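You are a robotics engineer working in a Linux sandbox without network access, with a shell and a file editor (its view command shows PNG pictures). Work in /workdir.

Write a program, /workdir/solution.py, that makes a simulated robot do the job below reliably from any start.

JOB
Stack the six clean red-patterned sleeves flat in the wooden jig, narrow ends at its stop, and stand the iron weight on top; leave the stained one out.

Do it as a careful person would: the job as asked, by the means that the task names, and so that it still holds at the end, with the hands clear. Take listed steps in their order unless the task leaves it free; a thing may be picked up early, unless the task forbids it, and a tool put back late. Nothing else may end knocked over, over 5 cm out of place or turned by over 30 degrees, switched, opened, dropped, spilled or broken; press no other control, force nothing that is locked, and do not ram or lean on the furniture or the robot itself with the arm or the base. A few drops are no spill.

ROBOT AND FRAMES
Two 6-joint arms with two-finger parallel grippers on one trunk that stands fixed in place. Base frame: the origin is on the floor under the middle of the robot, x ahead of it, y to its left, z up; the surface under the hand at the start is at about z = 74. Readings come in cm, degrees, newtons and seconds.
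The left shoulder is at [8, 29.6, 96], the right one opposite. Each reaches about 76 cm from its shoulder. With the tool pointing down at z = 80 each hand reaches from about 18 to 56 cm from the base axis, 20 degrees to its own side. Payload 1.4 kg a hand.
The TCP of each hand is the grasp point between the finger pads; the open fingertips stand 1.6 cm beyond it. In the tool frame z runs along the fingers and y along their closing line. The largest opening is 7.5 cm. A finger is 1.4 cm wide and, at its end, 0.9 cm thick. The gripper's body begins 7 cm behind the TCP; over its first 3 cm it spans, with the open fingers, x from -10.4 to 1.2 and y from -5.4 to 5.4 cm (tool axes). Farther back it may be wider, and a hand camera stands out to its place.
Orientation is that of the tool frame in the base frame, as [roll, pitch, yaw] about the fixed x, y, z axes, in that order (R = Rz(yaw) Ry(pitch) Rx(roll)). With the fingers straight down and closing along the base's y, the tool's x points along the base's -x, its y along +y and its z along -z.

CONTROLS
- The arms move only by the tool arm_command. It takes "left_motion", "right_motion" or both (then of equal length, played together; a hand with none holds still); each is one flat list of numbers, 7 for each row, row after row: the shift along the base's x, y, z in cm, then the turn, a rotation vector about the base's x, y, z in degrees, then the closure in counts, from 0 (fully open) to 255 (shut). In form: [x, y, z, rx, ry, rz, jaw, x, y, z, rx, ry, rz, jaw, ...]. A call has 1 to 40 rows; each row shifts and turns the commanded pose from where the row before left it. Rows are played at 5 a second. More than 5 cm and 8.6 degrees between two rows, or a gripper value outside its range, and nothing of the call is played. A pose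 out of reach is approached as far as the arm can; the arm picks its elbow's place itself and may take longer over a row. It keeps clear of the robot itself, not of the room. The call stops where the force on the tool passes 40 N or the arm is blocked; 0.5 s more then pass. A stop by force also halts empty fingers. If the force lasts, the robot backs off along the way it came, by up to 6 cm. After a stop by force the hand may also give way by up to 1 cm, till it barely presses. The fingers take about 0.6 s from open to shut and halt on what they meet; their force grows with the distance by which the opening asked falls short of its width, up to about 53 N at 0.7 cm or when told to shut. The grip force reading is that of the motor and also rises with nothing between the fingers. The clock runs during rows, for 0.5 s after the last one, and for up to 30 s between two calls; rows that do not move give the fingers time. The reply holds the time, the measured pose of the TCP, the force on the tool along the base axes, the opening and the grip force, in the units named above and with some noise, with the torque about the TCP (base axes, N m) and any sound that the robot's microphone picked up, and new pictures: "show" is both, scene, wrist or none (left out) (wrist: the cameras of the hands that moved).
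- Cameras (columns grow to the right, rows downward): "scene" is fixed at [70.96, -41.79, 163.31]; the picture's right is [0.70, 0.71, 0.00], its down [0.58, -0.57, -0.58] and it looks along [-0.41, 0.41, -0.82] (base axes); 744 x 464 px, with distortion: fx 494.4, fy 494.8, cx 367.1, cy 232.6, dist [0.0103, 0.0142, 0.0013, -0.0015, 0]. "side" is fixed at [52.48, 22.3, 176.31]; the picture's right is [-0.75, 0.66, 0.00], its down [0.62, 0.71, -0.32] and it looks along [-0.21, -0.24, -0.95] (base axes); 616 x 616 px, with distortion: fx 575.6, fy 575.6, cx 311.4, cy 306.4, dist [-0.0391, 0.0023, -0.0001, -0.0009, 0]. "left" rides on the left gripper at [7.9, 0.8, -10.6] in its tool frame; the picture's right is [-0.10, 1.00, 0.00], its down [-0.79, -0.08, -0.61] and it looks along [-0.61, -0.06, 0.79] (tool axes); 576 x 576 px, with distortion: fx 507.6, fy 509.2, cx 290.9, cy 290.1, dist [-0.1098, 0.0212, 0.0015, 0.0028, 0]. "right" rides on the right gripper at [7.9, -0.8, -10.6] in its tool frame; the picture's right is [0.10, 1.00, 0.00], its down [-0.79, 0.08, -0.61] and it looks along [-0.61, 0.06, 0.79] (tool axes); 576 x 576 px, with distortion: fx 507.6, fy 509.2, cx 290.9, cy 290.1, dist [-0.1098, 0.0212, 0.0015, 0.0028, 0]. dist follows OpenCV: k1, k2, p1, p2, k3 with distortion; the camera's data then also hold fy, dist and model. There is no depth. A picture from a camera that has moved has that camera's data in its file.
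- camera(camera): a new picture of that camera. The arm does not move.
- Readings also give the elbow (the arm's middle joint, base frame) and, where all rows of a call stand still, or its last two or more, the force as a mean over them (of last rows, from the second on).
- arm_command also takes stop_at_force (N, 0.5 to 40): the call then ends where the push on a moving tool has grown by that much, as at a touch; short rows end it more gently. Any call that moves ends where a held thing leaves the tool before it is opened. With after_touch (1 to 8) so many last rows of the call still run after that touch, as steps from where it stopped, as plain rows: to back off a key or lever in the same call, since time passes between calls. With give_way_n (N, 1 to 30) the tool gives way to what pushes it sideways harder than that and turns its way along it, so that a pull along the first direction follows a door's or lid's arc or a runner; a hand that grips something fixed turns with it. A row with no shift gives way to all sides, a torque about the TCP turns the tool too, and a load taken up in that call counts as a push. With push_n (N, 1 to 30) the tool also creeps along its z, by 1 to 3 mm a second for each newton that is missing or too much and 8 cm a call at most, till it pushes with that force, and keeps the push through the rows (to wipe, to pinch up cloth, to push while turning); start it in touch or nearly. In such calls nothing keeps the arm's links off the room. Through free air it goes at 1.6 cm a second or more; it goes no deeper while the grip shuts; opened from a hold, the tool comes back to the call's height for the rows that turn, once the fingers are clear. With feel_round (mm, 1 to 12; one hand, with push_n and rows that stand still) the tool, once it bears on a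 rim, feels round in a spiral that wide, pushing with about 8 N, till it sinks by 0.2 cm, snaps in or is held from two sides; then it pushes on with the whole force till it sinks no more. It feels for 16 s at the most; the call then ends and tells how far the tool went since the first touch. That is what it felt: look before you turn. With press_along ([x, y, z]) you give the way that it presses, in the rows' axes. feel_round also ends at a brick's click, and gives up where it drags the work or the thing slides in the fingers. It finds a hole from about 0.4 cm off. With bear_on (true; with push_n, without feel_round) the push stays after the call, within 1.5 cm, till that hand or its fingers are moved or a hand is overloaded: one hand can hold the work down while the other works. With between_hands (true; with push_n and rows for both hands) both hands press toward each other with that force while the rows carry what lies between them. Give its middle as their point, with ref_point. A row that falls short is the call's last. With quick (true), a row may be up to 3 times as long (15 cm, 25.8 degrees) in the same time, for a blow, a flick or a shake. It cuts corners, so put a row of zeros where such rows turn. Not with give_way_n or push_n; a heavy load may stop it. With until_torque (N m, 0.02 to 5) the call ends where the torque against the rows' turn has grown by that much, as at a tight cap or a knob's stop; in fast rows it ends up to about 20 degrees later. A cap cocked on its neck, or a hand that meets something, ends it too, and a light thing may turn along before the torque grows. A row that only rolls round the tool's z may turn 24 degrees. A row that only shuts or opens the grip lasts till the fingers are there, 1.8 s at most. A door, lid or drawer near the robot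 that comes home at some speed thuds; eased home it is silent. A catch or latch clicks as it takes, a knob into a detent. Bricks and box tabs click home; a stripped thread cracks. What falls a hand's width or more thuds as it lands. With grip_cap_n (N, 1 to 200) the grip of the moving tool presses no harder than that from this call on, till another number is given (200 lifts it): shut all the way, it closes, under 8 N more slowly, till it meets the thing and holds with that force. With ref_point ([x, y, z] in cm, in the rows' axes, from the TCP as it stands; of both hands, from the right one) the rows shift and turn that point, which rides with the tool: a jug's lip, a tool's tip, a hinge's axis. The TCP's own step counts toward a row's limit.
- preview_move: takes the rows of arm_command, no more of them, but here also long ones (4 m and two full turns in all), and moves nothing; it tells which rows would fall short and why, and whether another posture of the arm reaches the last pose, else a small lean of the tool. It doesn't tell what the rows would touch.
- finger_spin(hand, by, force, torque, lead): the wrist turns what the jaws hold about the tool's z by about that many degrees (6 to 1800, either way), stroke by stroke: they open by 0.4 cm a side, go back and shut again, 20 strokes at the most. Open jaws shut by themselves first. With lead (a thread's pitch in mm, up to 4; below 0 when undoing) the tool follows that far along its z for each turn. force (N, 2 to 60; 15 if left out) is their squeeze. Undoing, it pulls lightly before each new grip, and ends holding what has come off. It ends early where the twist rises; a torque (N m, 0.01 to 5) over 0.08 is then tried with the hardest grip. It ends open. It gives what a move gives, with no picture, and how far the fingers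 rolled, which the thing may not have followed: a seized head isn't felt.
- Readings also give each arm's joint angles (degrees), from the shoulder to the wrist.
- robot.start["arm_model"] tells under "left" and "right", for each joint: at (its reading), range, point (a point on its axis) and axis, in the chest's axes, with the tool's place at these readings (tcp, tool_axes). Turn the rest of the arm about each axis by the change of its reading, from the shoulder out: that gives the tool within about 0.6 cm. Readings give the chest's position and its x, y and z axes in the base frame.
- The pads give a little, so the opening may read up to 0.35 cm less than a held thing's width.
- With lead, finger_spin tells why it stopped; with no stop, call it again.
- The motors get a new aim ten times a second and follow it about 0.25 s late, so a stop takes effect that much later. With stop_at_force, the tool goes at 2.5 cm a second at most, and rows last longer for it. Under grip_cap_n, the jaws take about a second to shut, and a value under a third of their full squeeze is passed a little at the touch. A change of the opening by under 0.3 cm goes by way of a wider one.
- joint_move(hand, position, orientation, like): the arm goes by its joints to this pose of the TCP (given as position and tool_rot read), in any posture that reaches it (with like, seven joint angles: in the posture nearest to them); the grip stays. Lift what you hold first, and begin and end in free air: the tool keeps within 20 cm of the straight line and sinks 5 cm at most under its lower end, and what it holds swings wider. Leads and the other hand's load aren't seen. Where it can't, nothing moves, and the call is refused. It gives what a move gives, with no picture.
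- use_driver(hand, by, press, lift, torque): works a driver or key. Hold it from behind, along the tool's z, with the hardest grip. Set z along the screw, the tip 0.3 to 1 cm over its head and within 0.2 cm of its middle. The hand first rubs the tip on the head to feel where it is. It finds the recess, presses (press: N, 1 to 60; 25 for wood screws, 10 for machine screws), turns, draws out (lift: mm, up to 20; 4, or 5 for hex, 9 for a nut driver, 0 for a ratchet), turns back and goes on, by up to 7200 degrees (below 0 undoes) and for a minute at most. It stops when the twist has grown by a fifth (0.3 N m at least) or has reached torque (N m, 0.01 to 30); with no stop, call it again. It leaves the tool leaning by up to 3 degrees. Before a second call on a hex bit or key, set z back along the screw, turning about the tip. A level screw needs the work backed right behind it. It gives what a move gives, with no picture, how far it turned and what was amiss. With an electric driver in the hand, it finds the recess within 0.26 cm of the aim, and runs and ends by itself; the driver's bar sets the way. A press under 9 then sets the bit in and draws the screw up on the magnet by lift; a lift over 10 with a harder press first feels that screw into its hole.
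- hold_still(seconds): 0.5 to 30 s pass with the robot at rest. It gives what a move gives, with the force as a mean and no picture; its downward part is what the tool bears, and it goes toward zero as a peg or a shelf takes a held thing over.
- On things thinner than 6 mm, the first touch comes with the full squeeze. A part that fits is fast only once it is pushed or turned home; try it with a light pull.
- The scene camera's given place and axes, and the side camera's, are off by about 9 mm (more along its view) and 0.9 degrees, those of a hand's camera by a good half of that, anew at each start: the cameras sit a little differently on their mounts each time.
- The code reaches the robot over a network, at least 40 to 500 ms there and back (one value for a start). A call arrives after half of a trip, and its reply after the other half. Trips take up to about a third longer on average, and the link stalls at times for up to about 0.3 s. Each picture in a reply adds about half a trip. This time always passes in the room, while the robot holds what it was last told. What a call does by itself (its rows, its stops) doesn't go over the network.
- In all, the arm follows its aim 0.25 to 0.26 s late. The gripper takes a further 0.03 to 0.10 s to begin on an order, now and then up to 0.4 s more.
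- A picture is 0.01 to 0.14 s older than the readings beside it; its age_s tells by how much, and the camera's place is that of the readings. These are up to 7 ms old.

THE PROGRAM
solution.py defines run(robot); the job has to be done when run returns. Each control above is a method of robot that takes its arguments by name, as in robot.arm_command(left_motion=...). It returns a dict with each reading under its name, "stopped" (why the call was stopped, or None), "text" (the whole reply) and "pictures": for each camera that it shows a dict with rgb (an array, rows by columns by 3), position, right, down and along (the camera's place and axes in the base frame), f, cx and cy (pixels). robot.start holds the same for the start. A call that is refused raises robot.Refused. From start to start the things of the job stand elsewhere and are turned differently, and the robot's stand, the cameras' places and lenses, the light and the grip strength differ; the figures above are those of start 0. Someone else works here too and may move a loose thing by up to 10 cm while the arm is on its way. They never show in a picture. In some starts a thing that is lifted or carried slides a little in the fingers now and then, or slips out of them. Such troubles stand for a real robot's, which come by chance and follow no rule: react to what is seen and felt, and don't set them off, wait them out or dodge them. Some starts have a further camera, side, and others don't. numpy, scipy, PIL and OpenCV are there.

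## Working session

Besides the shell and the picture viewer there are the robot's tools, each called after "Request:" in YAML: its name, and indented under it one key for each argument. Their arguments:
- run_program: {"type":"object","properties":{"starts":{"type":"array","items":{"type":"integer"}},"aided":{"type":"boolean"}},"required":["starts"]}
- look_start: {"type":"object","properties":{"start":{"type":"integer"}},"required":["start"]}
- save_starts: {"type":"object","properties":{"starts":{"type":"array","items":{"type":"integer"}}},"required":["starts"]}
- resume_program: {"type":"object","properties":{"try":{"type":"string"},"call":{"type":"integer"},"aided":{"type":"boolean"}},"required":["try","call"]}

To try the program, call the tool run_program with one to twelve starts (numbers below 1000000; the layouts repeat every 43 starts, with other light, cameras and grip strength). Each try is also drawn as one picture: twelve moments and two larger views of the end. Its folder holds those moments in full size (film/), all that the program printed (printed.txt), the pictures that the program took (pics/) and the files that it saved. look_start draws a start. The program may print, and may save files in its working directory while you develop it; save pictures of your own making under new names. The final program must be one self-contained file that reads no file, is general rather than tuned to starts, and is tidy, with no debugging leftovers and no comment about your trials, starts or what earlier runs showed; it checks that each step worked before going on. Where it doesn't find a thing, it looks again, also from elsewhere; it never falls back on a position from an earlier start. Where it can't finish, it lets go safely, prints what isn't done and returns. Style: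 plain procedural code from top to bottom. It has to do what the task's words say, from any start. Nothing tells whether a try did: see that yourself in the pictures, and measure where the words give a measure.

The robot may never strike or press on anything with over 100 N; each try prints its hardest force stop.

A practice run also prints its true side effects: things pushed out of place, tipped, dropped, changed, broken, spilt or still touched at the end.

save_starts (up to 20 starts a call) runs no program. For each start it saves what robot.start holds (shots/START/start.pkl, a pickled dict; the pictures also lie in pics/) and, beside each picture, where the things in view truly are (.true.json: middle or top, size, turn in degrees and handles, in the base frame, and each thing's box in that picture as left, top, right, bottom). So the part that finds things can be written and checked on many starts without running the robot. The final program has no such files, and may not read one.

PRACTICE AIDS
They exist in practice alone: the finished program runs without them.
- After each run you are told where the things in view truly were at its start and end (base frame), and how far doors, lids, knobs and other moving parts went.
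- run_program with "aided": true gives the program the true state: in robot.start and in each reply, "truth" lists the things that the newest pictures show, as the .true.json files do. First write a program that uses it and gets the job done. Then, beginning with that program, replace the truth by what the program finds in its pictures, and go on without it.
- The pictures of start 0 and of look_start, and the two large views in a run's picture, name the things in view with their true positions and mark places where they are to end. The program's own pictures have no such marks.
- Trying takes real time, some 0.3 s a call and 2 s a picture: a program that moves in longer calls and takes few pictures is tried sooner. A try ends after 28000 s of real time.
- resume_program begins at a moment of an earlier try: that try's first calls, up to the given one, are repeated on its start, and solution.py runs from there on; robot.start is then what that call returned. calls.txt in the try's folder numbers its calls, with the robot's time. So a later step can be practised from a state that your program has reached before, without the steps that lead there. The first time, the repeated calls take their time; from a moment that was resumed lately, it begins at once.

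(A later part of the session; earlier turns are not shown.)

```bash
cd /workdir; cat dev/p3.py
```

```text
# ---------------------------------------------------------------- looking

def things(job, without=None, margin=1.0):
    """The fixtures and the paper that may hide them; the sleeves on the rails are drawn larger by the margin."""
    parts = fixtures(job["jig"]) + [sleeve(pose, DECK, margin) for k, pose in job["row"].items() if k != without]
    return parts + [solid(job["jig"], (0, 30), (-4, -8.3), (4, 8.3), DECK, DECK + 0.2, PAPER)] * (job["stacked"] > 0)


def fixed_edges(job):
    return range(len(fixtures(job["jig"])))


def new_job(jig):
    """The jig, and where on the rails beside it to look for the sleeves, the topmost first."""
    return {"jig": jig, "row": {k: absolute(jig, (0.2, y, 0)) for k, y in enumerate(ROW)}, "stacked": 0, "doubt": 8, "skim": 0.17}


def survey(view):
    """Where the scene camera sees the jig with the row of sleeves."""
    jig = np.array([28.0, -17.0, 0.0])
    for grids, gap in (([span(18, 1), span(25, 1), span(12, 4)], 3), ([span(1, 0.25), span(1, 0.25), span(3, 0.5)], 1.5)):
        solids = things(new_job(jig), margin=0)
        jig = search(view, outline(view, solids, range(len(solids)), 1.5), jig, grids, gap)
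    return jig


def find_camera(view, arm, job, share):
    """The change of the hand's believed pose that fits the view to the fixtures; None if they aren't recognised."""
    solids, centre, best = things(job, margin=0), np.r_[arm["place"][:2], 0], (0, None)
    edges = outline(view, solids, range(len(solids)), 0.8)
    tries = [(centre, 0.5), (search(view, edges, centre, [span(1.5, 0.3), span(1.5, 0.3), [0]], 7), 0.7)] * arm["located"]
    for seen, doubt in tries + [(None, 1.5)]:
        if seen is None:
            seen = search(view, edges, centre, [span(5, 0.5), span(5, 0.5), span(4, 4)], 12)
        first = np.r_[(centre - seen)[:2], 0, 0, 0, -seen[2]]
        ranges = [reach for reach in (30, 18, 10, 6, 4) if reach < 40 * doubt]
        change, _, count, shares = fit(shifted(view, arm["place"], first), arm["place"] + first[:3], (doubt, 3 * doubt), ranges, things(job), fixed_edges(job))
        note('   cam', first[[0, 1, 5]], change, count, round(shares[0], 2))  #D
        change = np.r_[first[:3] + change[:3], rotvec(spin(change[3:]) @ spin(first[3:]))]
        likely = np.linalg.norm(arm["place"] + change[:3] - forward(arm, arm["motors"])[0]) < job["doubt"]
        if likely and count > 1.1 * best[0] and count >= 40 and shares[0] > share:
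            best = count, change
            if shares[0] > 0.85:
                break
    return best[1]


def look(arm, job, share=0.65):
    """Correct the arm's bias by its camera's picture. Returns the corrected view, or None."""
    view = hand_view(arm)
    dump(arm, job)  #D
    change = find_camera(view, arm, job, share)
    if change is None:
        snap('nolook')  #D
        return None
    view = shifted(view, arm["place"], change)
    correct(arm, change)
    arm["located"] = True
    return view


def look_at_jig(arm, job, x=7, pitch=0, heights=(9, 13, 17)):
    """Rise clear of the robot's body, and look along the jig from above this x."""
    for height in heights:
        place, axes = tip_at(job["jig"], (x, -3, height), (40, pitch, -14))
        risen = arm["place"] + [0, 0, max(0, place[2] - arm["place"][2])], arm["axes"]
        view = look(arm, job) if move(arm, [risen, (place, axes)], 7.5, rest=2, show="wrist") else None
        if view is not None:
            return view
    raise Unfinished("the jig is not recognised")


def find_jig(right):
    """Find the jig from above, then place it where the right arm's readings have it."""
    seen = survey(scene_view(right["robot"]))
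    look_at_jig(right, new_job(seen), heights=(13, 17, 21))
    shift = np.r_[(forward(right, right["motors"])[0] - right["place"])[:2], 0]
    correct(right, np.r_[shift, 0, 0, 0])
    job = dict(new_job(seen + shift), doubt=3.5, scene_shift=shift)
    move(right, [tip_at(job["jig"], (15, -7.5, 5), (61, RAKE, EDGE_YAW))], 2, rest=2, show="wrist")
    look(right, job)
    job["bias at jig"] = right["bias"]
    return job


def find_sleeve(arm, job, k):
    """Look for sleeve k where it was last known, then from higher up and farther around. Notes its pose; returns the view."""
    middle = absolute(job["row"][k], (14, 0, 0))
    for height, grids, gap in ((9, (span(2.5, 0.25), span(3, 0.25), span(12, 1)), 6), (14, (span(6, 0.5), span(8, 0.5), span(32, 2)), 9),
                               (19, (span(10, 0.5), span(14, 0.5), span(45, 3)), 9)):
        if arm["name"] == "right":
            spot = tip_at(middle * [1, 1, 0], (-5, -8 - (height - 9) / 2, height), (44, 0, -14))
        else:
            spot = tip_at(np.r_[middle[0], middle[1] - 1, min(bearing(arm, middle), -15)], (-9, 0, height + 1), (0, 0, 0))
        move(arm, [spot], 7.5, rest=2, show="wrist")
        view = look(arm, job) or hand_view(arm)
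        solids = things(job, without=k)
        edges = outline(view, solids + [sleeve(job["row"][k], DECK + 0.03)], [len(solids)], 0.7)
        pose = absolute(search(view, edges, middle, grids, gap), (-14, 0, 0))
        change, pose, count, shares = fit(view, arm["place"], (0.3, 0.9), (10, 6, 4, 4), solids, fixed_edges(job), pose)
        note('   sleeve', k, relative(job["jig"], pose), change, count, np.round(shares, 2), 'blot', blot(view, pose)); snap('sleeve%d' % k)  #D
        if min(shares) > 0.65:
            view = shifted(view, arm["place"], change)
            correct(arm, change)
            job["row"][k] = pose
            return view
    raise Unfinished("sleeve %d of the row is not found" % (k + 1))


# ---------------------------------------------------------------- sleeves

def lift_off(arm, axes):
    """Raise the fingertips off a sleeve. If they have caught in it, open and shut them until they come loose."""
    low = arm["place"]
    for k, opening in enumerate((0, 1, 0, 2.5, 0, 5, 0, 7.5)):
        move(arm, [(low + [0, 0, 2.2 if k else 3], axes)], opening, step=2, rest=3 * (k > 0), free=False)
        if arm["place"][2] > low[2] + 1.3:
            return
        note('   HOOKED', opening)  #D
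    raise Unfinished("the %s hand has caught in a sleeve" % arm["name"])


def drag(arm, start, goal, point, level, press):
    """Put the shut fingertips on a point of a sleeve at about this level, press, and slide it from one flat pose to another.

    The hand is turned to keep its camera off the robot's body, and presses less deep near the shoulder, where the arm is stiffer."""
    way = outof(goal, point) - outof(start, point)
    midway = outof(start, point) + way / 2
    inward = 1 if arm["name"] == "right" else -1
    heading = inward * max(inward * bearing(arm, midway), 75 * ramp(midway[0], 36.5, 26.5)) - start[2]
    press *= min(1, np.linalg.norm(from_shoulder(arm, midway)) / 39) ** 1.5
    for lean in range(8, 48, 8):
        tilt = (0, -lean, heading)
        x, y, z = np.add(point, [0, 0, level]) + turn(z=heading) @ turn(y=-lean) @ [0.2, 0, 0]
        if all(reaches(arm, tip_at(pose, (x, y, z + 4), tilt)) for pose in (start, goal)):
            break
    note('   drag', relative(start, goal), point, tilt)  #D
    move(arm, [tip_at(start, (x, y, z + 5), tilt)], 0, rest=0)
    arrive(arm, tip_at(start, (x, y, z + arm["level"] + 1.4), tilt), 0.5)
    arm["level"] = touch(arm, start, (x, y, z + arm["level"] - 0.7), tilt) - z
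    z += arm["level"]
    ahead, length = -press * give(arm, way), np.linalg.norm(way)
    x, y = tip_of(arm, start)[:2]
    for share in (1, 1, 1, 1) if length < 4 else (0.2, 0.6, 1, 1):
        place, axes = tip_at(start + share * (goal - start), (x, y, z), tilt)
        sliding = move(arm, [(place + ahead, axes)], step=1.2, free=False) and tip_of(arm, start)[2] > z - 0.6
        short = (place - arm["place"]) * [1, 1, 0]
        note('     short', short, arm['force'])  #D
        snagged = np.linalg.norm(short) > 2.2 or np.linalg.norm(arm["force"][:2]) > 20
        if snagged or not sliding or share == 1 and np.linalg.norm(short) < 0.25 + 0.07 * length:
            break
        ahead += 0.7 * short
    lift_off(arm, axes)


def slide(left, job, k, y):
    """Slide sleeve k along the rails in short legs, until it lies square and this far from the jig.

    It may swivel under the fingertips, so they press on the rail from which that would straighten it.
    They also work it a little toward the robot, away from what stands beyond its wide end."""
    jig, slack = job["jig"], 1
    for _ in range(10):
        find_sleeve(left, job, k)
        start = relative(jig, job["row"][k])
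        middle, yaw = outof(start, (14, 0, 0))[1], start[2]
        rest = abs(y - middle)
        if rest < 1.3 * slack and abs(yaw) < 6 * slack:
            withdraw(left)
            return
        slack += 0.3 * (rest < 4)
        way = np.copysign(max(rest / (rest // 10 + 1), abs(yaw) / 4 - 2.5), y - middle)
        inward = np.clip(start[0] + 0.8, -0.5, 0.7)
        rail = (RAILS[2] if -30 < np.sign(way) * yaw < -8 else RAILS[1]) + inward / 2
        crossing = start[1] + (rail - start[0]) * np.tan(np.radians(yaw))
        point = into(start, (rail, crossing + np.copysign(1.5, way), 0))
        goal = absolute(jig, (rail - inward - point[0], middle + way, 0))
        drag(left, job["row"][k], goal, point, 0, 1.2)
        job["row"][k] = goal
        truth(left["robot"], 'dragged', 8, 70)  #D
    raise Unfinished("sleeve %d of the row does not slide" % (k + 1))


def scoop_site(job, k):
    """Where the near edge of sleeve k crosses between the middle rails, and the yaw of a finger pad along that edge."""
    x, y, yaw = relative(job["jig"], absolute(job["row"][k], (15.5, -5.3, 0)))
    return absolute(job["jig"], (np.clip(x, 14.0, 15.4), y, 0)), EDGE_YAW + yaw


def scoop(arm, job, k):
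    """Skim the lower finger over the table and under the edge of sleeve k, turn it flatter, shut and lift.

    Returns how far from its narrow end the sleeve is held, or None. After a miss it will skim lower, after a jam on the table higher."""
    site, yaw = scoop_site(job, k)
    upright, flat = (30, RAKE, yaw), (52, RAKE, yaw)
    held(arm, job, 'before')  #D
    move(arm, [tip_at(site, p, upright, SCOOP_GAP) for p in ((-0.5, -1.2, 4.5), (0, -0.7, 1.6))], SCOOP_GAP, step=2)
    table = touch(arm, site, (0, -0.7, -1.4), upright, SCOOP_GAP)
    for y, z in ((-1.2, 0.28), (-0.4, 0.13), (0.4, 0.03), (1.5, 0)):
        move(arm, [tip_at(site, (0, y, table + job["skim"] + z), upright, SCOOP_GAP)], step=0.5, free=y < 1)
        note('   slid', tip_of(arm, site, SCOOP_GAP) - [0, 0, table])  #D
        if tip_of(arm, site, SCOOP_GAP)[1] < min(y - 1, -0.3):
            move(arm, [tip_at(site, (0, -2, z), upright, SCOOP_GAP) for z in (0.5, 4.5)], step=1.2, rest=0)
            job["skim"] += 0.08
            note('   JAM')  #D
            return None
    grip = tip_of(arm, job["row"][k], SCOOP_GAP)[0]
    move(arm, [tip_at(site, (0, 2.1, table + 1.0), flat, SCOOP_GAP)], step=1.2, rest=0)
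    move(arm, [], 0, rest=4)
    note('   shut', round(grip, 2), tip_of(arm, job["row"][k]), arm["gap"])  #D
    job["row"][k] = job["row"][k] + [0, 1, 0]
    move(arm, [tip_at(site, p, flat) for p in ((0, 2.5, 4), (0, 0, 10))], step=2, rest=0)
    if arm["gap"] > HELD:
        return grip
    job["skim"] = max(0, job["skim"] - 0.06)
    return None


def bring(arm, job, k, grip):
    """Carry sleeve k to above the jig. If it slips out before that, note where it must have fallen and return False."""
    believe(arm, job["bias at jig"])
    here, above = tip_of(arm, job["jig"]), np.array([grip + 4, 0.5, 13])
    count = int(here[1] / 10) + 1
    for share in np.arange(1, count + 1) / count:
        move(arm, [tip_at(job["jig"], here + share * (above - here), (52 + 20 * share, RAKE, EDGE_YAW + 1.7))], step=2.5, rest=0)
        x, y, _ = tip_of(arm, job["jig"])
        if arm["gap"] <= HELD and y > 4:
            job["row"][k] = absolute(job["jig"], (x - grip, y + 6, 0))
            return False
    del job["row"][k]
    return True


def lay(arm, job, grip):
    """Bring the held sleeve down between the fences, a little back where they are wider apart, and slide it up to the stop."""
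    way = [(4, -3, 8.5, 72), (2.5, -5, 5.5, 67), (1.0, -4.0, 3.4, 63), (-0.4, -3.4, 2.5, 61), (-0.4, -6.8, 2.5, 61), (-0.4, -7.5, 5, 61)]
    way = [tip_at(job["jig"], (grip + x, y, z), (tilt, RAKE, EDGE_YAW + 1.7)) for x, y, z, tilt in way]
    move(arm, way[:3], step=1.5)
    move(arm, way[3:4], step=0.8)
    held(arm, job, 'low %.2f' % arm['gap'])  #D
    move(arm, [], 2, rest=3)
    move(arm, way[4:], step=1.2, rest=2, show="wrist")
    job["stacked"] += 1
    if look(arm, job, 0.9) is not None:
        job["bias at jig"] = arm["bias"]
    truth(arm["robot"], 'laid', -99, 9)  #D


def paper_share(view, job, x, y, z):
    """The share of paper along lines of points in the jig's frame."""
    points = outof(job["jig"], np.stack(np.broadcast_arrays(x, y, z), -1))
    seen = shows(view, points)
    note('     seen', seen.sum(-1).ravel())  #D
    return (sample(view["maps"][PAPER], project(view, points)) * seen).sum(-1) / np.maximum(seen.sum(-1), 6)


def stack_faults(view, job):
    """How much of each fence's top is under paper, by side and end, and how far the paper stands out at the wide end."""
    x = np.linspace(*FENCES.T, 16, axis=1)
    covered = paper_share(view, job, x, np.reshape([-1, 1], (2, 1, 1)) * (3.85 + 0.12 * x), FENCE_TOP)
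    lines = np.broadcast_arrays(np.arange(24, 34, 0.1), span(4, 1)[:, None], DECK + 0.04 * job["stacked"] + 0.15)
    ends = 24 + 0.1 * (sample(view["maps"][PAPER], project(view, outof(job["jig"], np.dstack(lines)))) > 0.5).sum(1)
    note('   faults', covered.ravel(), ends - 26.75)  #D
    return covered, np.median(ends) - 26.75


def on_stop(right, job):
    """Whether a narrow end has ridden up onto the stop."""
    share = paper_share(look_at_jig(right, job, 3, 22, (10, 13, 17)), job, -0.3, span(2.7, 0.3), FENCE_TOP)
    note('   on stop', share); snap('stop')  #D
    return share > 0.3


def tuck(arm, job, side, x, beyond):
    """Through the gap between the fences, push a sleeve's edge inward until it is this far beyond its place."""
    jig, tilt, edge = job["jig"], (0, -8, 0), 2.8 + 0.12 * x + 1.0 - beyond
    move(arm, [tip_at(jig, (15, side * 9, z), tilt) for z in (6, 1)], 0)
    deck = touch(arm, jig, (15, side * 9, -1.8), tilt) + DECK - TOP
    move(arm, [tip_at(jig, p, tilt) for p in ((15, side * 9, deck + 1), (x, side * 8.5, deck + 0.6))], step=1)
    for y in (edge + 1.2, edge):
        move(arm, [tip_at(jig, (x, side * y, deck + 0.5), tilt)], step=0.6)
    held(arm, job, 'tucked')  #D
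    move(arm, [tip_at(jig, (x, side * (edge + 1.5), deck + z), tilt) for z in (1, 6)], step=2, rest=0)


def settle(right, job):
    """Check that the top sleeve lies flat between the fences and at the stop, and nudge it until it does."""
    jig, level, tucks, drags = job["jig"], 0.1 * job["stacked"], 0, 0
    for _ in range(7):
        covered, gap = stack_faults(look_at_jig(right, job), job)
        snap('check')  #D
        if covered.max() > 0.3 + 0.05 * tucks:
            side, end = np.unravel_index(covered.argmax(), covered.shape)
            tuck(right, job, (-1, 1)[side], (12.3, 15.3)[end], 0.3 + 0.3 * tucks)
            tucks += 1
        elif gap > 0.55 + 0.15 * drags:
            drag(right, absolute(jig, (gap, 0, 0)), absolute(jig, (-0.1 - 0.15 * drags, 0, 0)), (7, 0, 0), level, 0.7)
            drags += 1
        elif on_stop(right, job):
            drag(right, jig, absolute(jig, (1.4, 0, 0)), (12, 0, 0), level, 0.7)
        else:
            return
        truth(right["robot"], 'nudged', -99, 9)  #D
    raise Unfinished("a sleeve does not lie flat at the stop")


def make_room(right, job):
    move(right, [tip_at(job["jig"], (8, -14, 14), (40, 0, -14))], 7.5, rest=0)


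def awkward(right, job, k):
    """Whether sleeve k lies too far off, too much askew, or too near the jig or the stained sleeve to be scooped."""
    _, y, yaw = relative(job["jig"], absolute(job["row"][k], (14, 0, 0)))
    site, edge_yaw = scoop_site(job, k)
    far = y > 47 or y > STATION + 2.5 and not reaches(right, tip_at(site, (0, 2, -0.5), (30, RAKE, edge_yaw), SCOOP_GAP), 3.5)
    return far or abs(yaw) > 15 or y < (PARKING + 11.5 if min(job["row"]) < k else PARKING - 1.5)


def stack_sleeve(right, left, job, k):
    """Take sleeve k to the jig, unless it is stained."""
    for attempt in range(10):
        if attempt in (4, 7) or awkward(right, job, k):
            make_room(right, job)
            slide(left, job, k, min(STATION, ROW[k]))
        if blot(find_sleeve(right, job, k), job["row"][k]) > 3.5:
            return
        grip = None if awkward(right, job, k) else scoop(right, job, k)
        if grip is not None and bring(right, job, k, grip):
            lay(right, job, grip)
            settle(right, job)
            return
    raise Unfinished("sleeve %d of the row could not be picked up" % (k + 1))


def stack_sleeves(right, left, job):
    """Stack the clean sleeves from the top of the row down. The stained one is slid off those under it, and back afterward."""
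    left["home"] = np.array([32, job["jig"][1] + 54, 99]), DOWN
    withdraw(left)
    for k in range(len(ROW)):
        note('SLEEVE', k)  #D
        stack_sleeve(right, left, job, k)
        if k in job["row"] and k < len(ROW) - 1:
            make_room(right, job)
            slide(left, job, k, PARKING)
    make_room(right, job)
    for k in job["row"]:
        slide(left, job, k, ROW[k])
```

```bash
cd /workdir; cat dev/p4.py; cat dev/dbg.py; cat dev/build.sh
```

```text
# ---------------------------------------------------------------- weight

def camera_clear(job, place, axes):
    camera = place + axes @ [7.9, 0, -10.6]
    gaps = [np.hypot(max(0, -cv2.pointPolygonTest(part["corners"][:, :2].astype(np.float32), tuple(camera[:2]), True)), max(0, camera[2] - part["high"]))
            for part in things(job, margin=0)]
    return min(gaps + [camera[2] - TOP]) > 2.8 and (camera[0] > 22 or camera[2] > 90)


def stance(arm, job, foot, lean, spare):
    """Tool axes with this lean in which the arm can hold the standing weight with its camera clear of everything, or None."""
    knob = foot + KNOB
    for swing in (0, 12, -12, 24, -24, 36, -36, 50, -50):
        axes = turn(z=bearing(arm, knob) + swing) @ turn(y=-lean) @ DOWN
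        if all(camera_clear(job, knob - back * axes[:, 2], axes) for back in (0, 2, 4)) and reaches(arm, (knob + [0, 0, 2], axes), spare):
            return axes
    return None


def plan_weight(arms, job, foot, goal):
    """The arm that can carry the weight most upright, and its tool axes for taking it and for setting it down."""
    for spare, lean, arm in itertools.product((3, 2, 1, 0), (15, 25, 33, 40, 45, 50, 54, 57), arms):
        taking, setting = stance(arm, job, foot, lean, spare), stance(arm, job, goal, lean, spare)
        if taking is not None and setting is not None:
            note('   plan', arm['name'], lean, spare, foot, np.degrees(np.arctan2([taking[1, 2], setting[1, 2]], [taking[0, 2], setting[0, 2]])))  #D
            return arm, taking, setting
    raise Unfinished("the weight is out of reach")


def weight_in(view, job, goal):
    """Where the view shows the weight's foot, on the table or on the stack, and how well it matches."""
    foot, match = spot_weight(view, outof(job["jig"], (34, 12, TOP)), (28, 45))
    x, y, _ = into(job["jig"], foot)
    if x < 27 and abs(y) < 8:
        foot, match = spot_weight(view, (foot[0], foot[1], goal[2]), (3, 3), 0.3)
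    note('   scene weight', foot, match, into(job['jig'], foot)); wsnap(view, foot)  #D
    return foot, match


def find_weight(arms, job, goal, thorough):
    """Look for the weight with the scene camera, and in doubt also with the right hand's, turned to each side above the jig."""
    for arm in arms:
        withdraw(arm)
    view = scene_view(arms[0]["robot"])
    found = [weight_in(dict(view, place=view["place"] + job["scene_shift"]), job, goal)]
    wtruth(arms[0]['robot'], job)  #D
    if thorough or found[0][1] < 0.65:
        for heading in (-12, 10, 32, 54):
            move(arms[0], [tip_at(job["jig"], (20, -4, 18), (0, -22, heading))], 7.5, rest=2, show="wrist")
            found.append(weight_in(hand_view(arms[0]), job, goal))
        withdraw(arms[0])
    foot, match = max(found, key=lambda sighting: sighting[1])
    if match < 0.5:
        raise Unfinished("the weight is not found")
    return foot


def see_weight(arm, foot, axes, back, room):
    """Look from this far back at the weight. Returns its foot, if it shows within this room of where it is expected."""
    move(arm, [(foot + KNOB - back * axes[:, 2], axes)], step=2, rest=2, show="wrist")
    view = hand_view(arm)
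    dump(arm, {'knob': foot + KNOB})  #D
    rough, match = spot_weight(view, foot, (room, room))
    knob, share = fit_weight(view, rough)
    note('   knob', rough - foot, round(match, 2), knob - KNOB - foot, round(share, 2)); wsnap(view, knob - KNOB)  #D
    near = (np.abs(knob - KNOB - foot) < (room + 1, room + 1, 4)).all()
    return knob - KNOB if near and match > 0.25 and share > 0.7 else None


def grip_knob(arm, knob, axes):
    """Shut the fingers on the knob. Tells whether they hold it."""
    move(arm, [(knob - 1.5 * axes[:, 2], axes)], step=1.2)
    arrive(arm, (knob, axes), 0.35, step=0.8)
    move(arm, [], 0, rest=5)
    wtruth(arm['robot'], None, arm)  #D
    return 2 < arm["gap"] < 3.3


def carry(arm, job, knob, axes):
    """Bring the held knob just above this place, low and if possible through the jig's open end. Tells whether it is still held.

    The first lift only takes up the load, and shows by how much the arm sags under it."""
    place, taking = arm["place"], arm["axes"]
    gate = outof(job["jig"], (32, 0, knob[2] + 3.5)), taking
    by_gate = into(job["jig"], place)[0] > 28 and reaches(arm, gate)
    legs = [([(place + [0, 0, 7], taking)], 1.2), ([(place + [0, 0, 5.5], taking)] + [gate] * int(by_gate) + [(knob + [0, 0, 4], axes)], 1.6)]
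    for poses, step in legs + [([(knob + [0, 0, height], axes)], 0.8) for height in (2.5, 1.2)]:
        if arm["gap"] > 1:
            move(arm, poses, step=step)
            wtruth(arm['robot'], None, arm)  #D
    return arm["gap"] > 1


def set_down(arm):
    """Sink by the shoulder alone until the load stands, so that no other joint shoves it sideways."""
    q = arm["motors"] + arm["bias"]
    sink = np.array([0, 0.3 / -forward(arm, q)[2][2, 1], 0, 0, 0, 0])
    for k in range(2, 50):
        pose = forward(arm, q + k * sink)[:2]
        move(arm, [pose], free=False)
        if arm["place"][2] > pose[0][2] + 0.5:
            break
    wtruth(arm['robot'], None, arm)  #D


def let_go(arm):
    """Stop aiming above the load, open and back off."""
    arm["lead"] = np.array([-PLAY, PLAY])
    move(arm, [(arm["place"], arm["axes"])], free=False)
    move(arm, [], 6, rest=4)
    place, axes = arm["place"], arm["axes"]
    move(arm, [(place - 1.5 * axes[:, 2] + [0, 0, 1.5], axes), (place - 4 * axes[:, 2] + [0, 0, 5], axes)], step=1.2)


def place_weight(arms, job):
    """Move the weight until the scene camera shows it standing on the middle of the stack."""
    goal = outof(job["jig"], (13.8, 0, DECK + 0.1 * job["stacked"] + 0.2))
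    missed = 0
    for attempt in range(10):
        rough = find_weight(arms, job, goal, missed > 1)
        if np.linalg.norm(rough - goal) < 1.7 + 0.2 * attempt:
            return
        arm, taking, setting = plan_weight(arms, job, rough, goal)
        move(arm, [(goal + KNOB - 7 * setting[:, 2] + [0, 0, 2], setting)], 7.5, rest=2, show="wrist")
        look(arm, job)
        snap('goal')  #D
        move(arm, [(rough + KNOB - 10 * taking[:, 2] + [0, 0, 4], taking)], rest=0)
        foot = see_weight(arm, rough, taking, 10, 9)
        if foot is not None:
            arm, taking, setting = plan_weight([arm], job, np.r_[foot[:2], rough[2]], goal)
            foot = see_weight(arm, foot, taking, 3.5, 2)
        missed = missed + 1 if foot is None else 0
        if missed:
            continue
        hold = KNOB + [0, 0, 0.7 * taking[2, 2] ** 2]
        if grip_knob(arm, foot + hold, taking) and carry(arm, job, goal + hold + outward(arm, goal), setting):
            set_down(arm)
        let_go(arm)
    raise Unfinished("the weight does not stand on the middle of the stack")


# ---------------------------------------------------------------- the job

def clear_away(arm):
    if arm["opening"] == 0 and arm["gap"] > HELD:
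        set_down(arm)
        let_go(arm)
    withdraw(arm)


def run(robot):
    right, left = new_arm(robot, "right", (27, -45, 98)), new_arm(robot, "left", (30, 29, 98))
    undone = "stacking the clean sleeves and standing the weight on them"
    try:
        withdraw(left)
        withdraw(right)
        job = find_jig(right)
        stack_sleeves(right, left, job)
        undone = "standing the weight on the stack"
        place_weight((right, left), job)
    except (Unfinished, robot.Refused) as reason:
        print("Not done: %s, because %s." % (undone, reason))
    for arm in (right, left):
        try:
            clear_away(arm)
        except (Unfinished, robot.Refused) as reason:
            print("Not done: taking the %s hand clear, because %s." % (arm["name"], reason))
    truth(robot, 'end')  #D
np.set_printoptions(precision=2, suppress=True, linewidth=190)  #D
LAST, COUNT = [None], [0]  #D
def note(*a): print(*a, file=open('log.txt', 'a'), flush=True)  #D
def keep(view, edges, found): LAST[0] = view, edges, found  #D
DEBUG.append(keep)  #D
def snap(tag, marks=()):  #D
    view, edges, found = LAST[0]; im = view['lens']['rgb'][..., ::-1].copy(); vis = shows(view, edges['points'])  #D
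    for k, (u, v) in enumerate(project(view, edges['points'])):  #D
        if vis[k]: cv2.circle(im, (int(u * 8), int(v * 8)), 12, (255, 0, 0) if found[k] else (0, 0, 255), -1, cv2.LINE_AA, 3)  #D
    for u, v in project(view, np.reshape(marks, (-1, 3))): cv2.circle(im, (int(u), int(v)), 2, (255, 0, 255), -1)  #D
    COUNT[0] += 1; cv2.imwrite('v%02d_%s.jpg' % (COUNT[0], tag), im)  #D
TRUE = {}  #D
def truth(robot, tag='', lo=-99, hi=99):  #D
    if 'truth' not in robot.start: return  #D
    def poses(rep):  #D
        out = []  #D
        for t in {tuple(t['centre']): t for t in rep['truth'] if 'sleeve' in t['name']}.values():  #D
            c = np.array(t['corners']); k = int(np.argmin([np.linalg.norm(c[i] - c[(i + 1) % 4]) for i in range(4)]))  #D
            a, b = (c[k] + c[(k + 1) % 4]) / 2, (c[(k + 2) % 4] + c[(k + 3) % 4]) / 2  #D
            out.append((np.r_[a[:2], np.degrees(np.arctan2(*(b - a)[1::-1]))], t['top_z'], t['name'][0]))  #D
        return sorted(out, key=lambda o: o[0][1])  #D
    if 'J' not in TRUE: TRUE['J'] = poses(robot.start)[0][0] * [1, 1, 0] + [0.15, -16.5, 0]  #D
    rep = robot.camera(camera='side' if 'side' in robot.start['pictures'] else 'scene')  #D
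    note('     TRUE', tag, *['%s%s z%.1f' % (n if n == 's' else '', relative(TRUE['J'], p).round(1), z - 75) for p, z, n in poses(rep) if lo < p[1] - TRUE['J'][1] < hi])  #D
DUMPS = [0]  #D
def dump(arm, job):  #D
    import pickle; DUMPS[0] += 1  #D
    a = {k: v for k, v in arm.items() if k != 'robot'}; a['reply'] = {'pictures': {k: dict(v) for k, v in a['reply'].get('pictures', {}).items()}}  #D
    pickle.dump((a, job), open('d%02d.pkl' % DUMPS[0], 'wb')); note('   dump', DUMPS[0])  #D
def held(arm, job, tag, near=None):  #D
    robot = arm['robot']  #D
    if 'truth' not in robot.start: return  #D
    if 'J' not in TRUE: truth(robot)  #D
    rep = robot.camera(camera='side' if 'side' in robot.start['pictures'] else 'scene')  #D
    tip = tip_of(arm, job['jig']); ts = [t for t in rep['truth'] if 'sleeve' in t['name']]  #D
    t = min(ts, key=lambda t: np.linalg.norm((into(TRUE['J'], t['centre']) - [0, 0, 75] - tip - [-1, 4, 0]) * [1, 1, 3]))  #D
    c = into(TRUE['J'], t['corners']) - [0, 0, 75]  #D
    note('     HELD', tag, 'tip', tip.round(1), 'NF', c[0].round(1), 'NN', c[1].round(1), 'WN', c[2].round(1), 'WF', c[3].round(1), 'C', (into(TRUE['J'], t['centre']) - [0, 0, 75]).round(1))  #D
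def wtruth(robot, job, arm=None):  #D
    if 'truth' not in robot.start: return  #D
    if 'J' not in TRUE: truth(robot)  #D
    rep = robot.camera(camera='scene')  #D
    for t in rep['truth']:  #D
        if 'weight' in t['name']: note('     WEIGHT', np.array(t['centre']), 'jig', into(TRUE['J'], t['centre']), {k: v for k, v in t.items() if 'tilt' in k or 'top' in k}, '' if arm is None else ('tcp-knob', arm['place'] - t['centre'] - [0, 0, 1.4])); break  #D
def wsnap(view, foot):  #D
    im = view['lens']['rgb'][..., ::-1].copy()  #D
    for r, lo, hi in WEIGHT:  #D
        for z in (lo, hi):  #D
            for u, v in project(view, foot + ring(r, z)): cv2.circle(im, (int(u), int(v)), 1, (255, 0, 255), -1)  #D
    COUNT[0] += 1; cv2.imwrite('v%02d_weight.jpg' % COUNT[0], np.hstack([im, cv2.cvtColor((255 * view['maps'][DARK] * view['free']).astype(np.uint8), cv2.COLOR_GRAY2BGR)]))  #D
cd /workdir/dev; cat p1.py dbg.py p2.py p3.py ${1:-p4.py} > ../solution.py; python3 -c "import ast;ast.parse(open('/workdir/solution.py').read())"
```

```bash
cd /workdir; cat dev/p1.py
```

```text
import itertools

import cv2
import numpy as np
from scipy.ndimage import gaussian_filter1d, map_coordinates
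from scipy.optimize import least_squares
from scipy.spatial.transform import Rotation

# Lengths are in cm and angles in degrees. A flat pose is (x, y, yaw).
DEBUG, TILT = [], []  #D
TABLE, WOOD, PAPER, DARK = range(4)
TOP = 74.0
DECK = TOP + 1.0
FENCE_TOP = DECK + 2.1
FENCES = np.array([(2.2, 9.8), (18.6, 26.2)])
RAILS = (4.0, 11.0, 18.0, 24.4)
WEIGHT = [(3.1, 0, 1.6), (0.7, 1.6, 3.0), (1.3, 3.0, 4.6)]  # radius, bottom and top of its disc, neck and knob
KNOB = np.array([0, 0, 3.7])
ROW = 16.5 + 7 * np.arange(7)  # from the jig along the rails: the overlapping sleeves, the topmost first
PARKING, STATION = 16.0, 30.5  # likewise: places for the stained sleeve, and for those beyond the right arm's reach
DOWN = np.diag([-1.0, 1.0, -1.0])
RAKE, EDGE_YAW = -15, -7  # the fingers' slant in the plane of their pads, and the direction of a sleeve's near edge
SCOOP_GAP, HELD = 3.4, 0.06


# ---------------------------------------------------------------- geometry

def turn(x=0.0, y=0.0, z=0.0):
    return Rotation.from_euler("xyz", [x, y, z], degrees=True).as_matrix()


def spin(vector):
    return Rotation.from_rotvec(vector, degrees=True).as_matrix()


def rotvec(axes):
    return Rotation.from_matrix(axes).as_rotvec(degrees=True)


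def unit(v):
    return v / np.maximum(np.linalg.norm(v, axis=-1, keepdims=True), 1e-9)


def ramp(value, low, high):
    return np.clip((value - low) / (high - low), 0, 1)


def span(half, step):
    return np.arange(-round(half / step), round(half / step) + 1) * step


def outof(pose, points):
    """Points given in a flat pose's frame, in the frame around it."""
    return np.asarray(points, float) @ turn(z=pose[2]).T + [pose[0], pose[1], 0]


def into(pose, points):
    return (np.asarray(points, float) - [pose[0], pose[1], 0]) @ turn(z=pose[2])


def relative(frame, pose):
    """A flat pose as seen from another."""
    return np.r_[into(frame, [pose[0], pose[1], 0])[:2], pose[2] - frame[2]]


def absolute(frame, pose):
    return np.r_[outof(frame, [pose[0], pose[1], 0])[:2], pose[2] + frame[2]]


def solid(pose, x, right, left, low, high, kind):
    """A prism between two x, with the y of its right and left sides at each of them."""
    corners = [(x[0], right[0], 0), (x[1], right[1], 0), (x[1], left[1], 0), (x[0], left[0], 0)]
    return {"corners": outof(pose, corners), "low": low, "high": high, "kind": kind}


def fixtures(jig):
    """The jig's board, stop and four fences, then the rails; the origin is the middle of the stop's inner face."""
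    parts = [solid(jig, (-1.1, 28.2), (-5.25, -8.0), (5.25, 8.0), TOP, DECK, WOOD),
             solid(jig, (-0.9, 0), (-3, -3), (3, 3), DECK, FENCE_TOP, WOOD)]
    for x in FENCES:
        inner = 3.45 + 0.12 * x
        parts += [solid(jig, x, inner, inner + 0.9, DECK, FENCE_TOP, WOOD), solid(jig, x, -inner - 0.9, -inner, DECK, FENCE_TOP, WOOD)]
    return parts + [solid(jig, (x - 0.72, x + 0.72), (9.55, 9.55), (65.6, 65.6), TOP, DECK - 0.1, WOOD) for x in RAILS]


def sleeve(pose, height=DECK, margin=0.0):
    """A sleeve; its origin is the middle of its narrow end."""
    half = np.array([3.15, 6.95]) + margin
    return solid(pose, (-0.25 - margin, 27.0 + margin), -half, half, height - 0.02, height, PAPER)


def first_hit(origin, rays, solids):
    """For each ray the index of the solid that it meets first, or -1."""
    nearest, index = np.full(len(rays), np.inf), np.full(len(rays), -1)
    for k, part in enumerate(solids):
        corners = part["corners"]
        normals = np.vstack([np.cross(np.roll(corners, -1, 0) - corners, [0, 0, 1]), [0, 0, 1], [0, 0, -1]])
        room = np.r_[(normals[:4] * corners).sum(1), part["high"], -part["low"]] - normals @ origin
        rate = rays @ normals.T + 1e-12
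        enter = np.where(rate < 0, room / rate, 0).max(1)
        hit = (enter < np.where(rate > 0, room / rate, np.inf).min(1)) & (enter < nearest)
        nearest[hit], index[hit] = enter[hit], k
    return index


# ---------------------------------------------------------------- pictures

def materials(rgb):
    """How much each pixel looks like table, wood, paper or dark metal, with the table as the reference colour."""
    smooth = cv2.GaussianBlur(rgb.astype(np.float32), (0, 0), 0.8)
    level = np.log(smooth + 4)
    spots = cv2.blur(level, (9, 9))[::4, ::4].reshape(-1, 3)
    greenness = spots @ [-0.7, 1, -0.3]
    r, g, b = np.moveaxis(level - np.median(spots[greenness > np.percentile(greenness, 92)], 0), 2, 0)
    table = ramp(r - g, 0.26, 0.1) * ramp(b - g, 0.25, 0.15) * ramp(smooth[..., 0], 235, 205)
    wood = np.maximum(ramp(r - g, 0.15, 0.4), ramp(smooth[..., 0], 240, 250)) * ramp(b - g, 0.02, -0.1)
    rest = (1 - table) * (1 - wood)
    paper = rest * ramp(r, 0.2, 0.7)
    return np.array([table, wood, paper, np.maximum(rest - paper, ramp(g, -0.65, -1.0))], np.float32)


def project(view, points):
    lens = view["lens"]
    c = (points - view["place"]) @ view["axes"]
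    x, y = (np.clip(c[..., k] / np.maximum(c[..., 2], 0.5), -1.5, 1.5) for k in (0, 1))
    k1, k2, p1, p2, k3 = lens.get("dist", np.zeros(5))
    r = x * x + y * y
    gain = 1 + r * (k1 + r * (k2 + r * k3))
    u = x * gain + 2 * p1 * x * y + p2 * (r + 2 * x * x)
    v = y * gain + 2 * p2 * x * y + p1 * (r + 2 * y * y)
    return np.stack([lens["cx"] + lens["f"] * u, lens["cy"] + lens.get("fy", lens["f"]) * v], -1)


def new_view(picture):
    """A picture with its camera's pose, its materials, and the two maps that step up at wood and at paper."""
    maps = materials(picture["rgb"])
    return {"lens": picture, "maps": maps, "steps": {WOOD: (1 + maps[WOOD] - maps[TABLE]) / 2, PAPER: maps[PAPER]},
            "free": np.pad(np.ones(np.array(maps[0].shape) - 8, np.uint8), 4), "place": np.array(picture["position"], float),
            "axes": np.array([picture["right"], picture["down"], picture["along"]], float).T}


def mask_fingers(view, tcp, axes, gap):
    sections = [(0.8, -0.8, 1.8, 0.5), (1.0, -2.8, -1.0, 1.0), (1.3, -5, -3.4, 1.7), (1.3, -9, -7.0, 3.4)]
    for side, k in itertools.product((-1, 1), range(3)):
        corners = [(x, side * (gap / 2 + y), z) for front, back, z, thick in sections[k:k + 2] for x, y in ((front, -0.12), (front, thick), (back, -0.12))]
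        cv2.fillConvexPoly(view["free"], cv2.convexHull(project(view, np.array(corners) @ axes.T + tcp).astype(np.int32)), 0)
    view["free"][int(project(view, axes @ [1.3, 0, -6.4] + tcp)[1]):] = 0


def sample(image, uv):
    return map_coordinates(image, [uv[..., 1], uv[..., 0]], order=1, mode="nearest", output=float)


def shows(view, points):
    return sample(view["free"], project(view, points)) > 0.9


def sample_steps(steps, kinds, uv):
    values = np.zeros(uv.shape[:-1])
    for kind, image in steps.items():
        values[kinds == kind] = sample(image, uv[kinds == kind])
    return values


def outline(view, solids, wanted, spacing=0.33):
    """Points on the wanted solids' edges where two materials should meet, with normals toward the paper or the wood."""
    points, tangents, owners = [], [], []
    for k in wanted:
        part = solids[k]
        for a, b in zip(part["corners"], np.roll(part["corners"], -1, 0)):
            count = int(np.linalg.norm(b - a) / spacing) + 1
            for z in [part["high"]] + [part["low"]] * (part["kind"] == WOOD):
                points += list(a + np.outer((np.arange(count) + 0.5) / count, b - a) + [0, 0, z])
                tangents += [b - a] * count
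                owners += [k] * count
    points, owners = np.array(points), np.array(owners)
    rays = unit(points - view["place"])
    across = unit(np.cross(rays, tangents))
    hits = np.array([first_hit(view["place"], rays + side * 0.002 * across, solids) for side in (-1, 1)])
    before, after = np.array([part["kind"] for part in solids] + [TABLE])[hits]
    keep = (before != after) & (hits == owners).any(0) & (rays @ view["axes"][:, 2] > 0.55)
    normals = unit(project(view, points + 0.02 * across) - project(view, points)) * np.sign(after - before)[:, None]
    return {"points": points[keep], "normals": normals[keep], "kinds": np.maximum(before, after)[keep], "owners": owners[keep]}


def search(view, edges, pose, grids, gap):
    """The flat pose on a grid around this one at which the edges agree best with the view."""
    steps = {kind: cv2.GaussianBlur(image, (0, 0), gap / 2) for kind, image in view["steps"].items()}
    local, offset, best = into(pose, edges["points"]), gap * edges["normals"][:, None], (-np.inf, pose)
    for dy, dyaw in itertools.product(*grids[1:]):
        tries = pose + np.array([(dx, dy, dyaw) for dx in grids[0]])
        uv = project(view, outof((0, tries[0, 1], tries[0, 2]), local)[:, None] + tries * [1, 0, 0])
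        rise = sample_steps(steps, edges["kinds"], uv + offset) - sample_steps(steps, edges["kinds"], uv - offset)
        score = (rise * np.abs(rise) * sample(view["free"], uv)).sum(0)
        if score.max() > best[0]:
            best = score.max(), tries[score.argmax()]
    return best[1]


def nearest_edges(view, edges, uv, reach):
    """How far along its normal each edge shows in the view, and how clearly."""
    blur = 1.5 + reach / 10
    margin = int(3 * blur)
    offsets = np.arange(-reach - margin, reach + margin + 1)
    line = uv[:, None] + offsets[:, None] * edges["normals"][:, None]
    rise = 2.5 * blur * gaussian_filter1d(sample_steps(view["steps"], edges["kinds"], line), blur, order=1) * sample(view["free"], line)
    offsets, rise = offsets[margin:-margin], rise[:, margin:-margin]
    k = np.clip((rise * (1 - 0.3 * (offsets / reach) ** 2)).argmax(1), 1, len(offsets) - 2)
    a, b, c = (rise[np.arange(len(k)), k + j] for j in (-1, 0, 1))
    return offsets[k] + 0.5 * np.clip((a - c) / np.minimum(a - 2 * b + c, -1e-6), -1, 1), b


def shifted(view, pivot, change):
    rotation = spin(change[3:6])
    return dict(view, place=rotation @ (view["place"] - pivot) + pivot + change[:3], axes=rotation @ view["axes"])


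def fit(view, pivot, doubt, reaches, solids, wanted, pose=None):
    """Fit the view's camera, and with a pose also the sleeve that lies there, to the edges in the picture.

    The camera shifts and turns about the pivot within about doubt (cm, degrees). Returns that change, the sleeve's pose,
    the number of edge points found on the solids, and the share found of those on the solids and of those on the sleeve."""
    x, sigma = np.zeros(9), np.r_[np.repeat(doubt, 3), 1.0, 1.0, 3.0]
    start = np.zeros(3) if pose is None else pose
    extra = [] if pose is None else [len(solids)]
    for reach in reaches:
        now = shifted(view, pivot, x)
        edges = outline(now, solids + [sleeve(start + x[6:], DECK + 0.03)][:len(extra)], list(wanted) + extra)
        uv = project(now, edges["points"])
        offset, clear = nearest_edges(now, edges, uv, reach)
        own, local, weight = edges["owners"] == len(solids), into(start + x[6:], edges["points"]), 1.0 * (clear > 0.4)

        def misses(x):
            points = np.where(own[:, None], outof(start + x[6:], local), edges["points"])
            return weight * (((project(shifted(view, pivot, x), points) - uv) * edges["normals"]).sum(1) - offset)

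        def costs(x, scale=0.25 * reach + 0.5):
            miss = misses(x) / scale
            return np.r_[scale * np.sign(miss) * np.sqrt(np.log1p(miss ** 2)), 1.5 * x / sigma]

        x = least_squares(costs, x, max_nfev=10).x
    found, expected = (weight > 0) & (np.abs(misses(x)) < 2.5), shows(now, edges["points"])
    shares = [(found & part).sum() / max((expected & part).sum(), 12) for part in (~own, own)]
    if DEBUG: DEBUG[0](shifted(view, pivot, x), edges, found)  #D
    return x[:6], start + x[6:], (found & ~own).sum(), shares


def find_mount(picture, tcp, axes, gap):
    """Place and axes of a hand's camera in the tool frame, corrected by where the fingertips show."""
    view = new_view(picture)
    dark = -np.log(cv2.GaussianBlur(picture["rgb"].astype(np.float32), (0, 0), 0.8).max(2) + 10)
    view["steps"] = {DARK: -np.exp(-dark)}
    chain = np.array([(-0.55, 0.06, 1.36), (0.6, 0.06, 1.5), (0.6, 0.37, 1.5), (0.6, 0.68, -0.35)]) + [0, gap / 2, 0]
    along = np.concatenate([k + (np.arange(n) + 0.5) / n for k, n in enumerate((8, 5, 8))])
    side = np.repeat([-1, 1], len(along))[:, None]

    def pixels(shift, ahead=0.0):
        points = np.tile(np.transpose([np.interp(along + ahead, range(4), c) for c in chain.T]), (2, 1))
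        return project(view, (points * np.where([0, 1, 0], side, 1) - shift) @ axes.T + tcp)

    uv = pixels(np.zeros(3))
    edges = {"normals": unit(pixels(np.zeros(3), 0.02) - uv)[:, ::-1] * [-1, 1] * side, "kinds": np.full(len(uv), DARK)}
    tries = np.array(list(itertools.product(span(56, 2), repeat=2)))
    for finger in np.split(np.arange(len(uv)), 2):
        inner, outer = (sample(dark, uv[finger] + tries[:, None] + s * edges["normals"][finger]) for s in (2.5, -2.5))
        uv[finger] += tries[(np.clip(inner - outer, -0.5, 0.5).mean(1) - 0.5 * inner.std(1)).argmax()]
    shift = least_squares(lambda s: (pixels(s) - uv).ravel(), np.zeros(3)).x
    for reach in (5, 3):
        uv = pixels(shift)
        offset, _ = nearest_edges(view, edges, uv, reach)
        shift = least_squares(lambda s: ((pixels(s) - uv) * edges["normals"]).sum(1) - offset, shift, loss="soft_l1", f_scale=0.5).x
    return axes.T @ (view["place"] - tcp) + shift, axes.T @ view["axes"]


def blot(view, pose):
    """The area of solid brown that the view shows on a sleeve."""
    x, y = np.meshgrid(np.arange(1, 26, 0.25), span(6, 0.25))
    points = outof(pose, np.dstack([x, y, np.full_like(x, DECK)]))
    brown = (sample(view["maps"][WOOD], project(view, points)) > 0.5) & shows(view, points) & (np.abs(y) < 2 + 0.12 * x)
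    return cv2.erode(brown.astype(np.uint8), np.ones((5, 5))).sum() / 16


def ring(radius, height, count=24):
    angles = np.arange(count) * 2 * np.pi / count
    return np.stack([radius * np.cos(angles), radius * np.sin(angles), np.full(count, height)], 1)


def spot_weight(view, around, room, step=0.7):
    """The foot of the weight, searched within this room of a point at the same height, and how well it matches (0 to 1)."""
    feet = np.add(around, [(x, y, 0) for x in span(room[0], step) for y in span(room[1], step)])
    inside, outside = np.vstack([ring(2.5, 1.6, 12), ring(1.3, 1.6, 6), ring(0.6, 4.6, 3)]), ring(4.3, 0.8, 16)
    score = np.zeros(len(feet))
    for points, wanted in ((inside, view["maps"][DARK]), (outside, 1 - view["maps"][DARK])):
        uv = project(view, feet[:, None] + points)
        seen = sample(view["free"], uv)
        score += (sample(wanted, uv) * seen).sum(1) / np.maximum(seen.sum(1), 0.7 * len(points))
    return feet[score.argmax()], score.max() - 1


def fit_weight(view, foot):
    """Shift the weight, upright or leaning on something, until its silhouette covers the iron in the view.

    Returns its knob, and the share of the silhouette that is iron."""
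    gain = (2 * view["maps"][DARK] - 1) * view["free"]

    def covered(middle, axes):
        mask = np.zeros(gain.shape, np.uint8)
        for radius, low, high in WEIGHT:
            uv = project(view, middle + (np.vstack([ring(radius, low), ring(radius, high)]) - KNOB / 3) @ axes.T)
            cv2.fillConvexPoly(mask, cv2.convexHull(np.round(16 * uv).astype(np.int32)), 1, shift=4)
        return gain[mask > 0]

    sight, best = unit(foot - view["place"]), (-np.inf, None, 0)
    steps = np.array([view["axes"][:, 0], np.cross(sight, view["axes"][:, 0]), 2 * sight])
    for tilt in [np.zeros(3), *ring(28, 0, 12)]:
        middle, axes = foot + KNOB / 3, spin(tilt)
        for size, step in itertools.product((0.4, 0.4, 0.4, 0.4, 0.2, 0.2, 0.2, 0.1, 0.1, 0.05), steps):
            middle = max((middle + s * size * step for s in (0, -1, 1)), key=lambda middle: covered(middle, axes).sum())
        pixels = covered(middle, axes)
        if DEBUG: TILT.append((pixels.sum(), tilt, middle))  #D
        score = pixels.sum() * (0.975 if tilt.any() else 1)
        if score > best[0]:
            best = score, middle + axes @ KNOB * 2 / 3, (pixels > 0).sum() / (len(pixels) + 1)
    return best[1:]
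```

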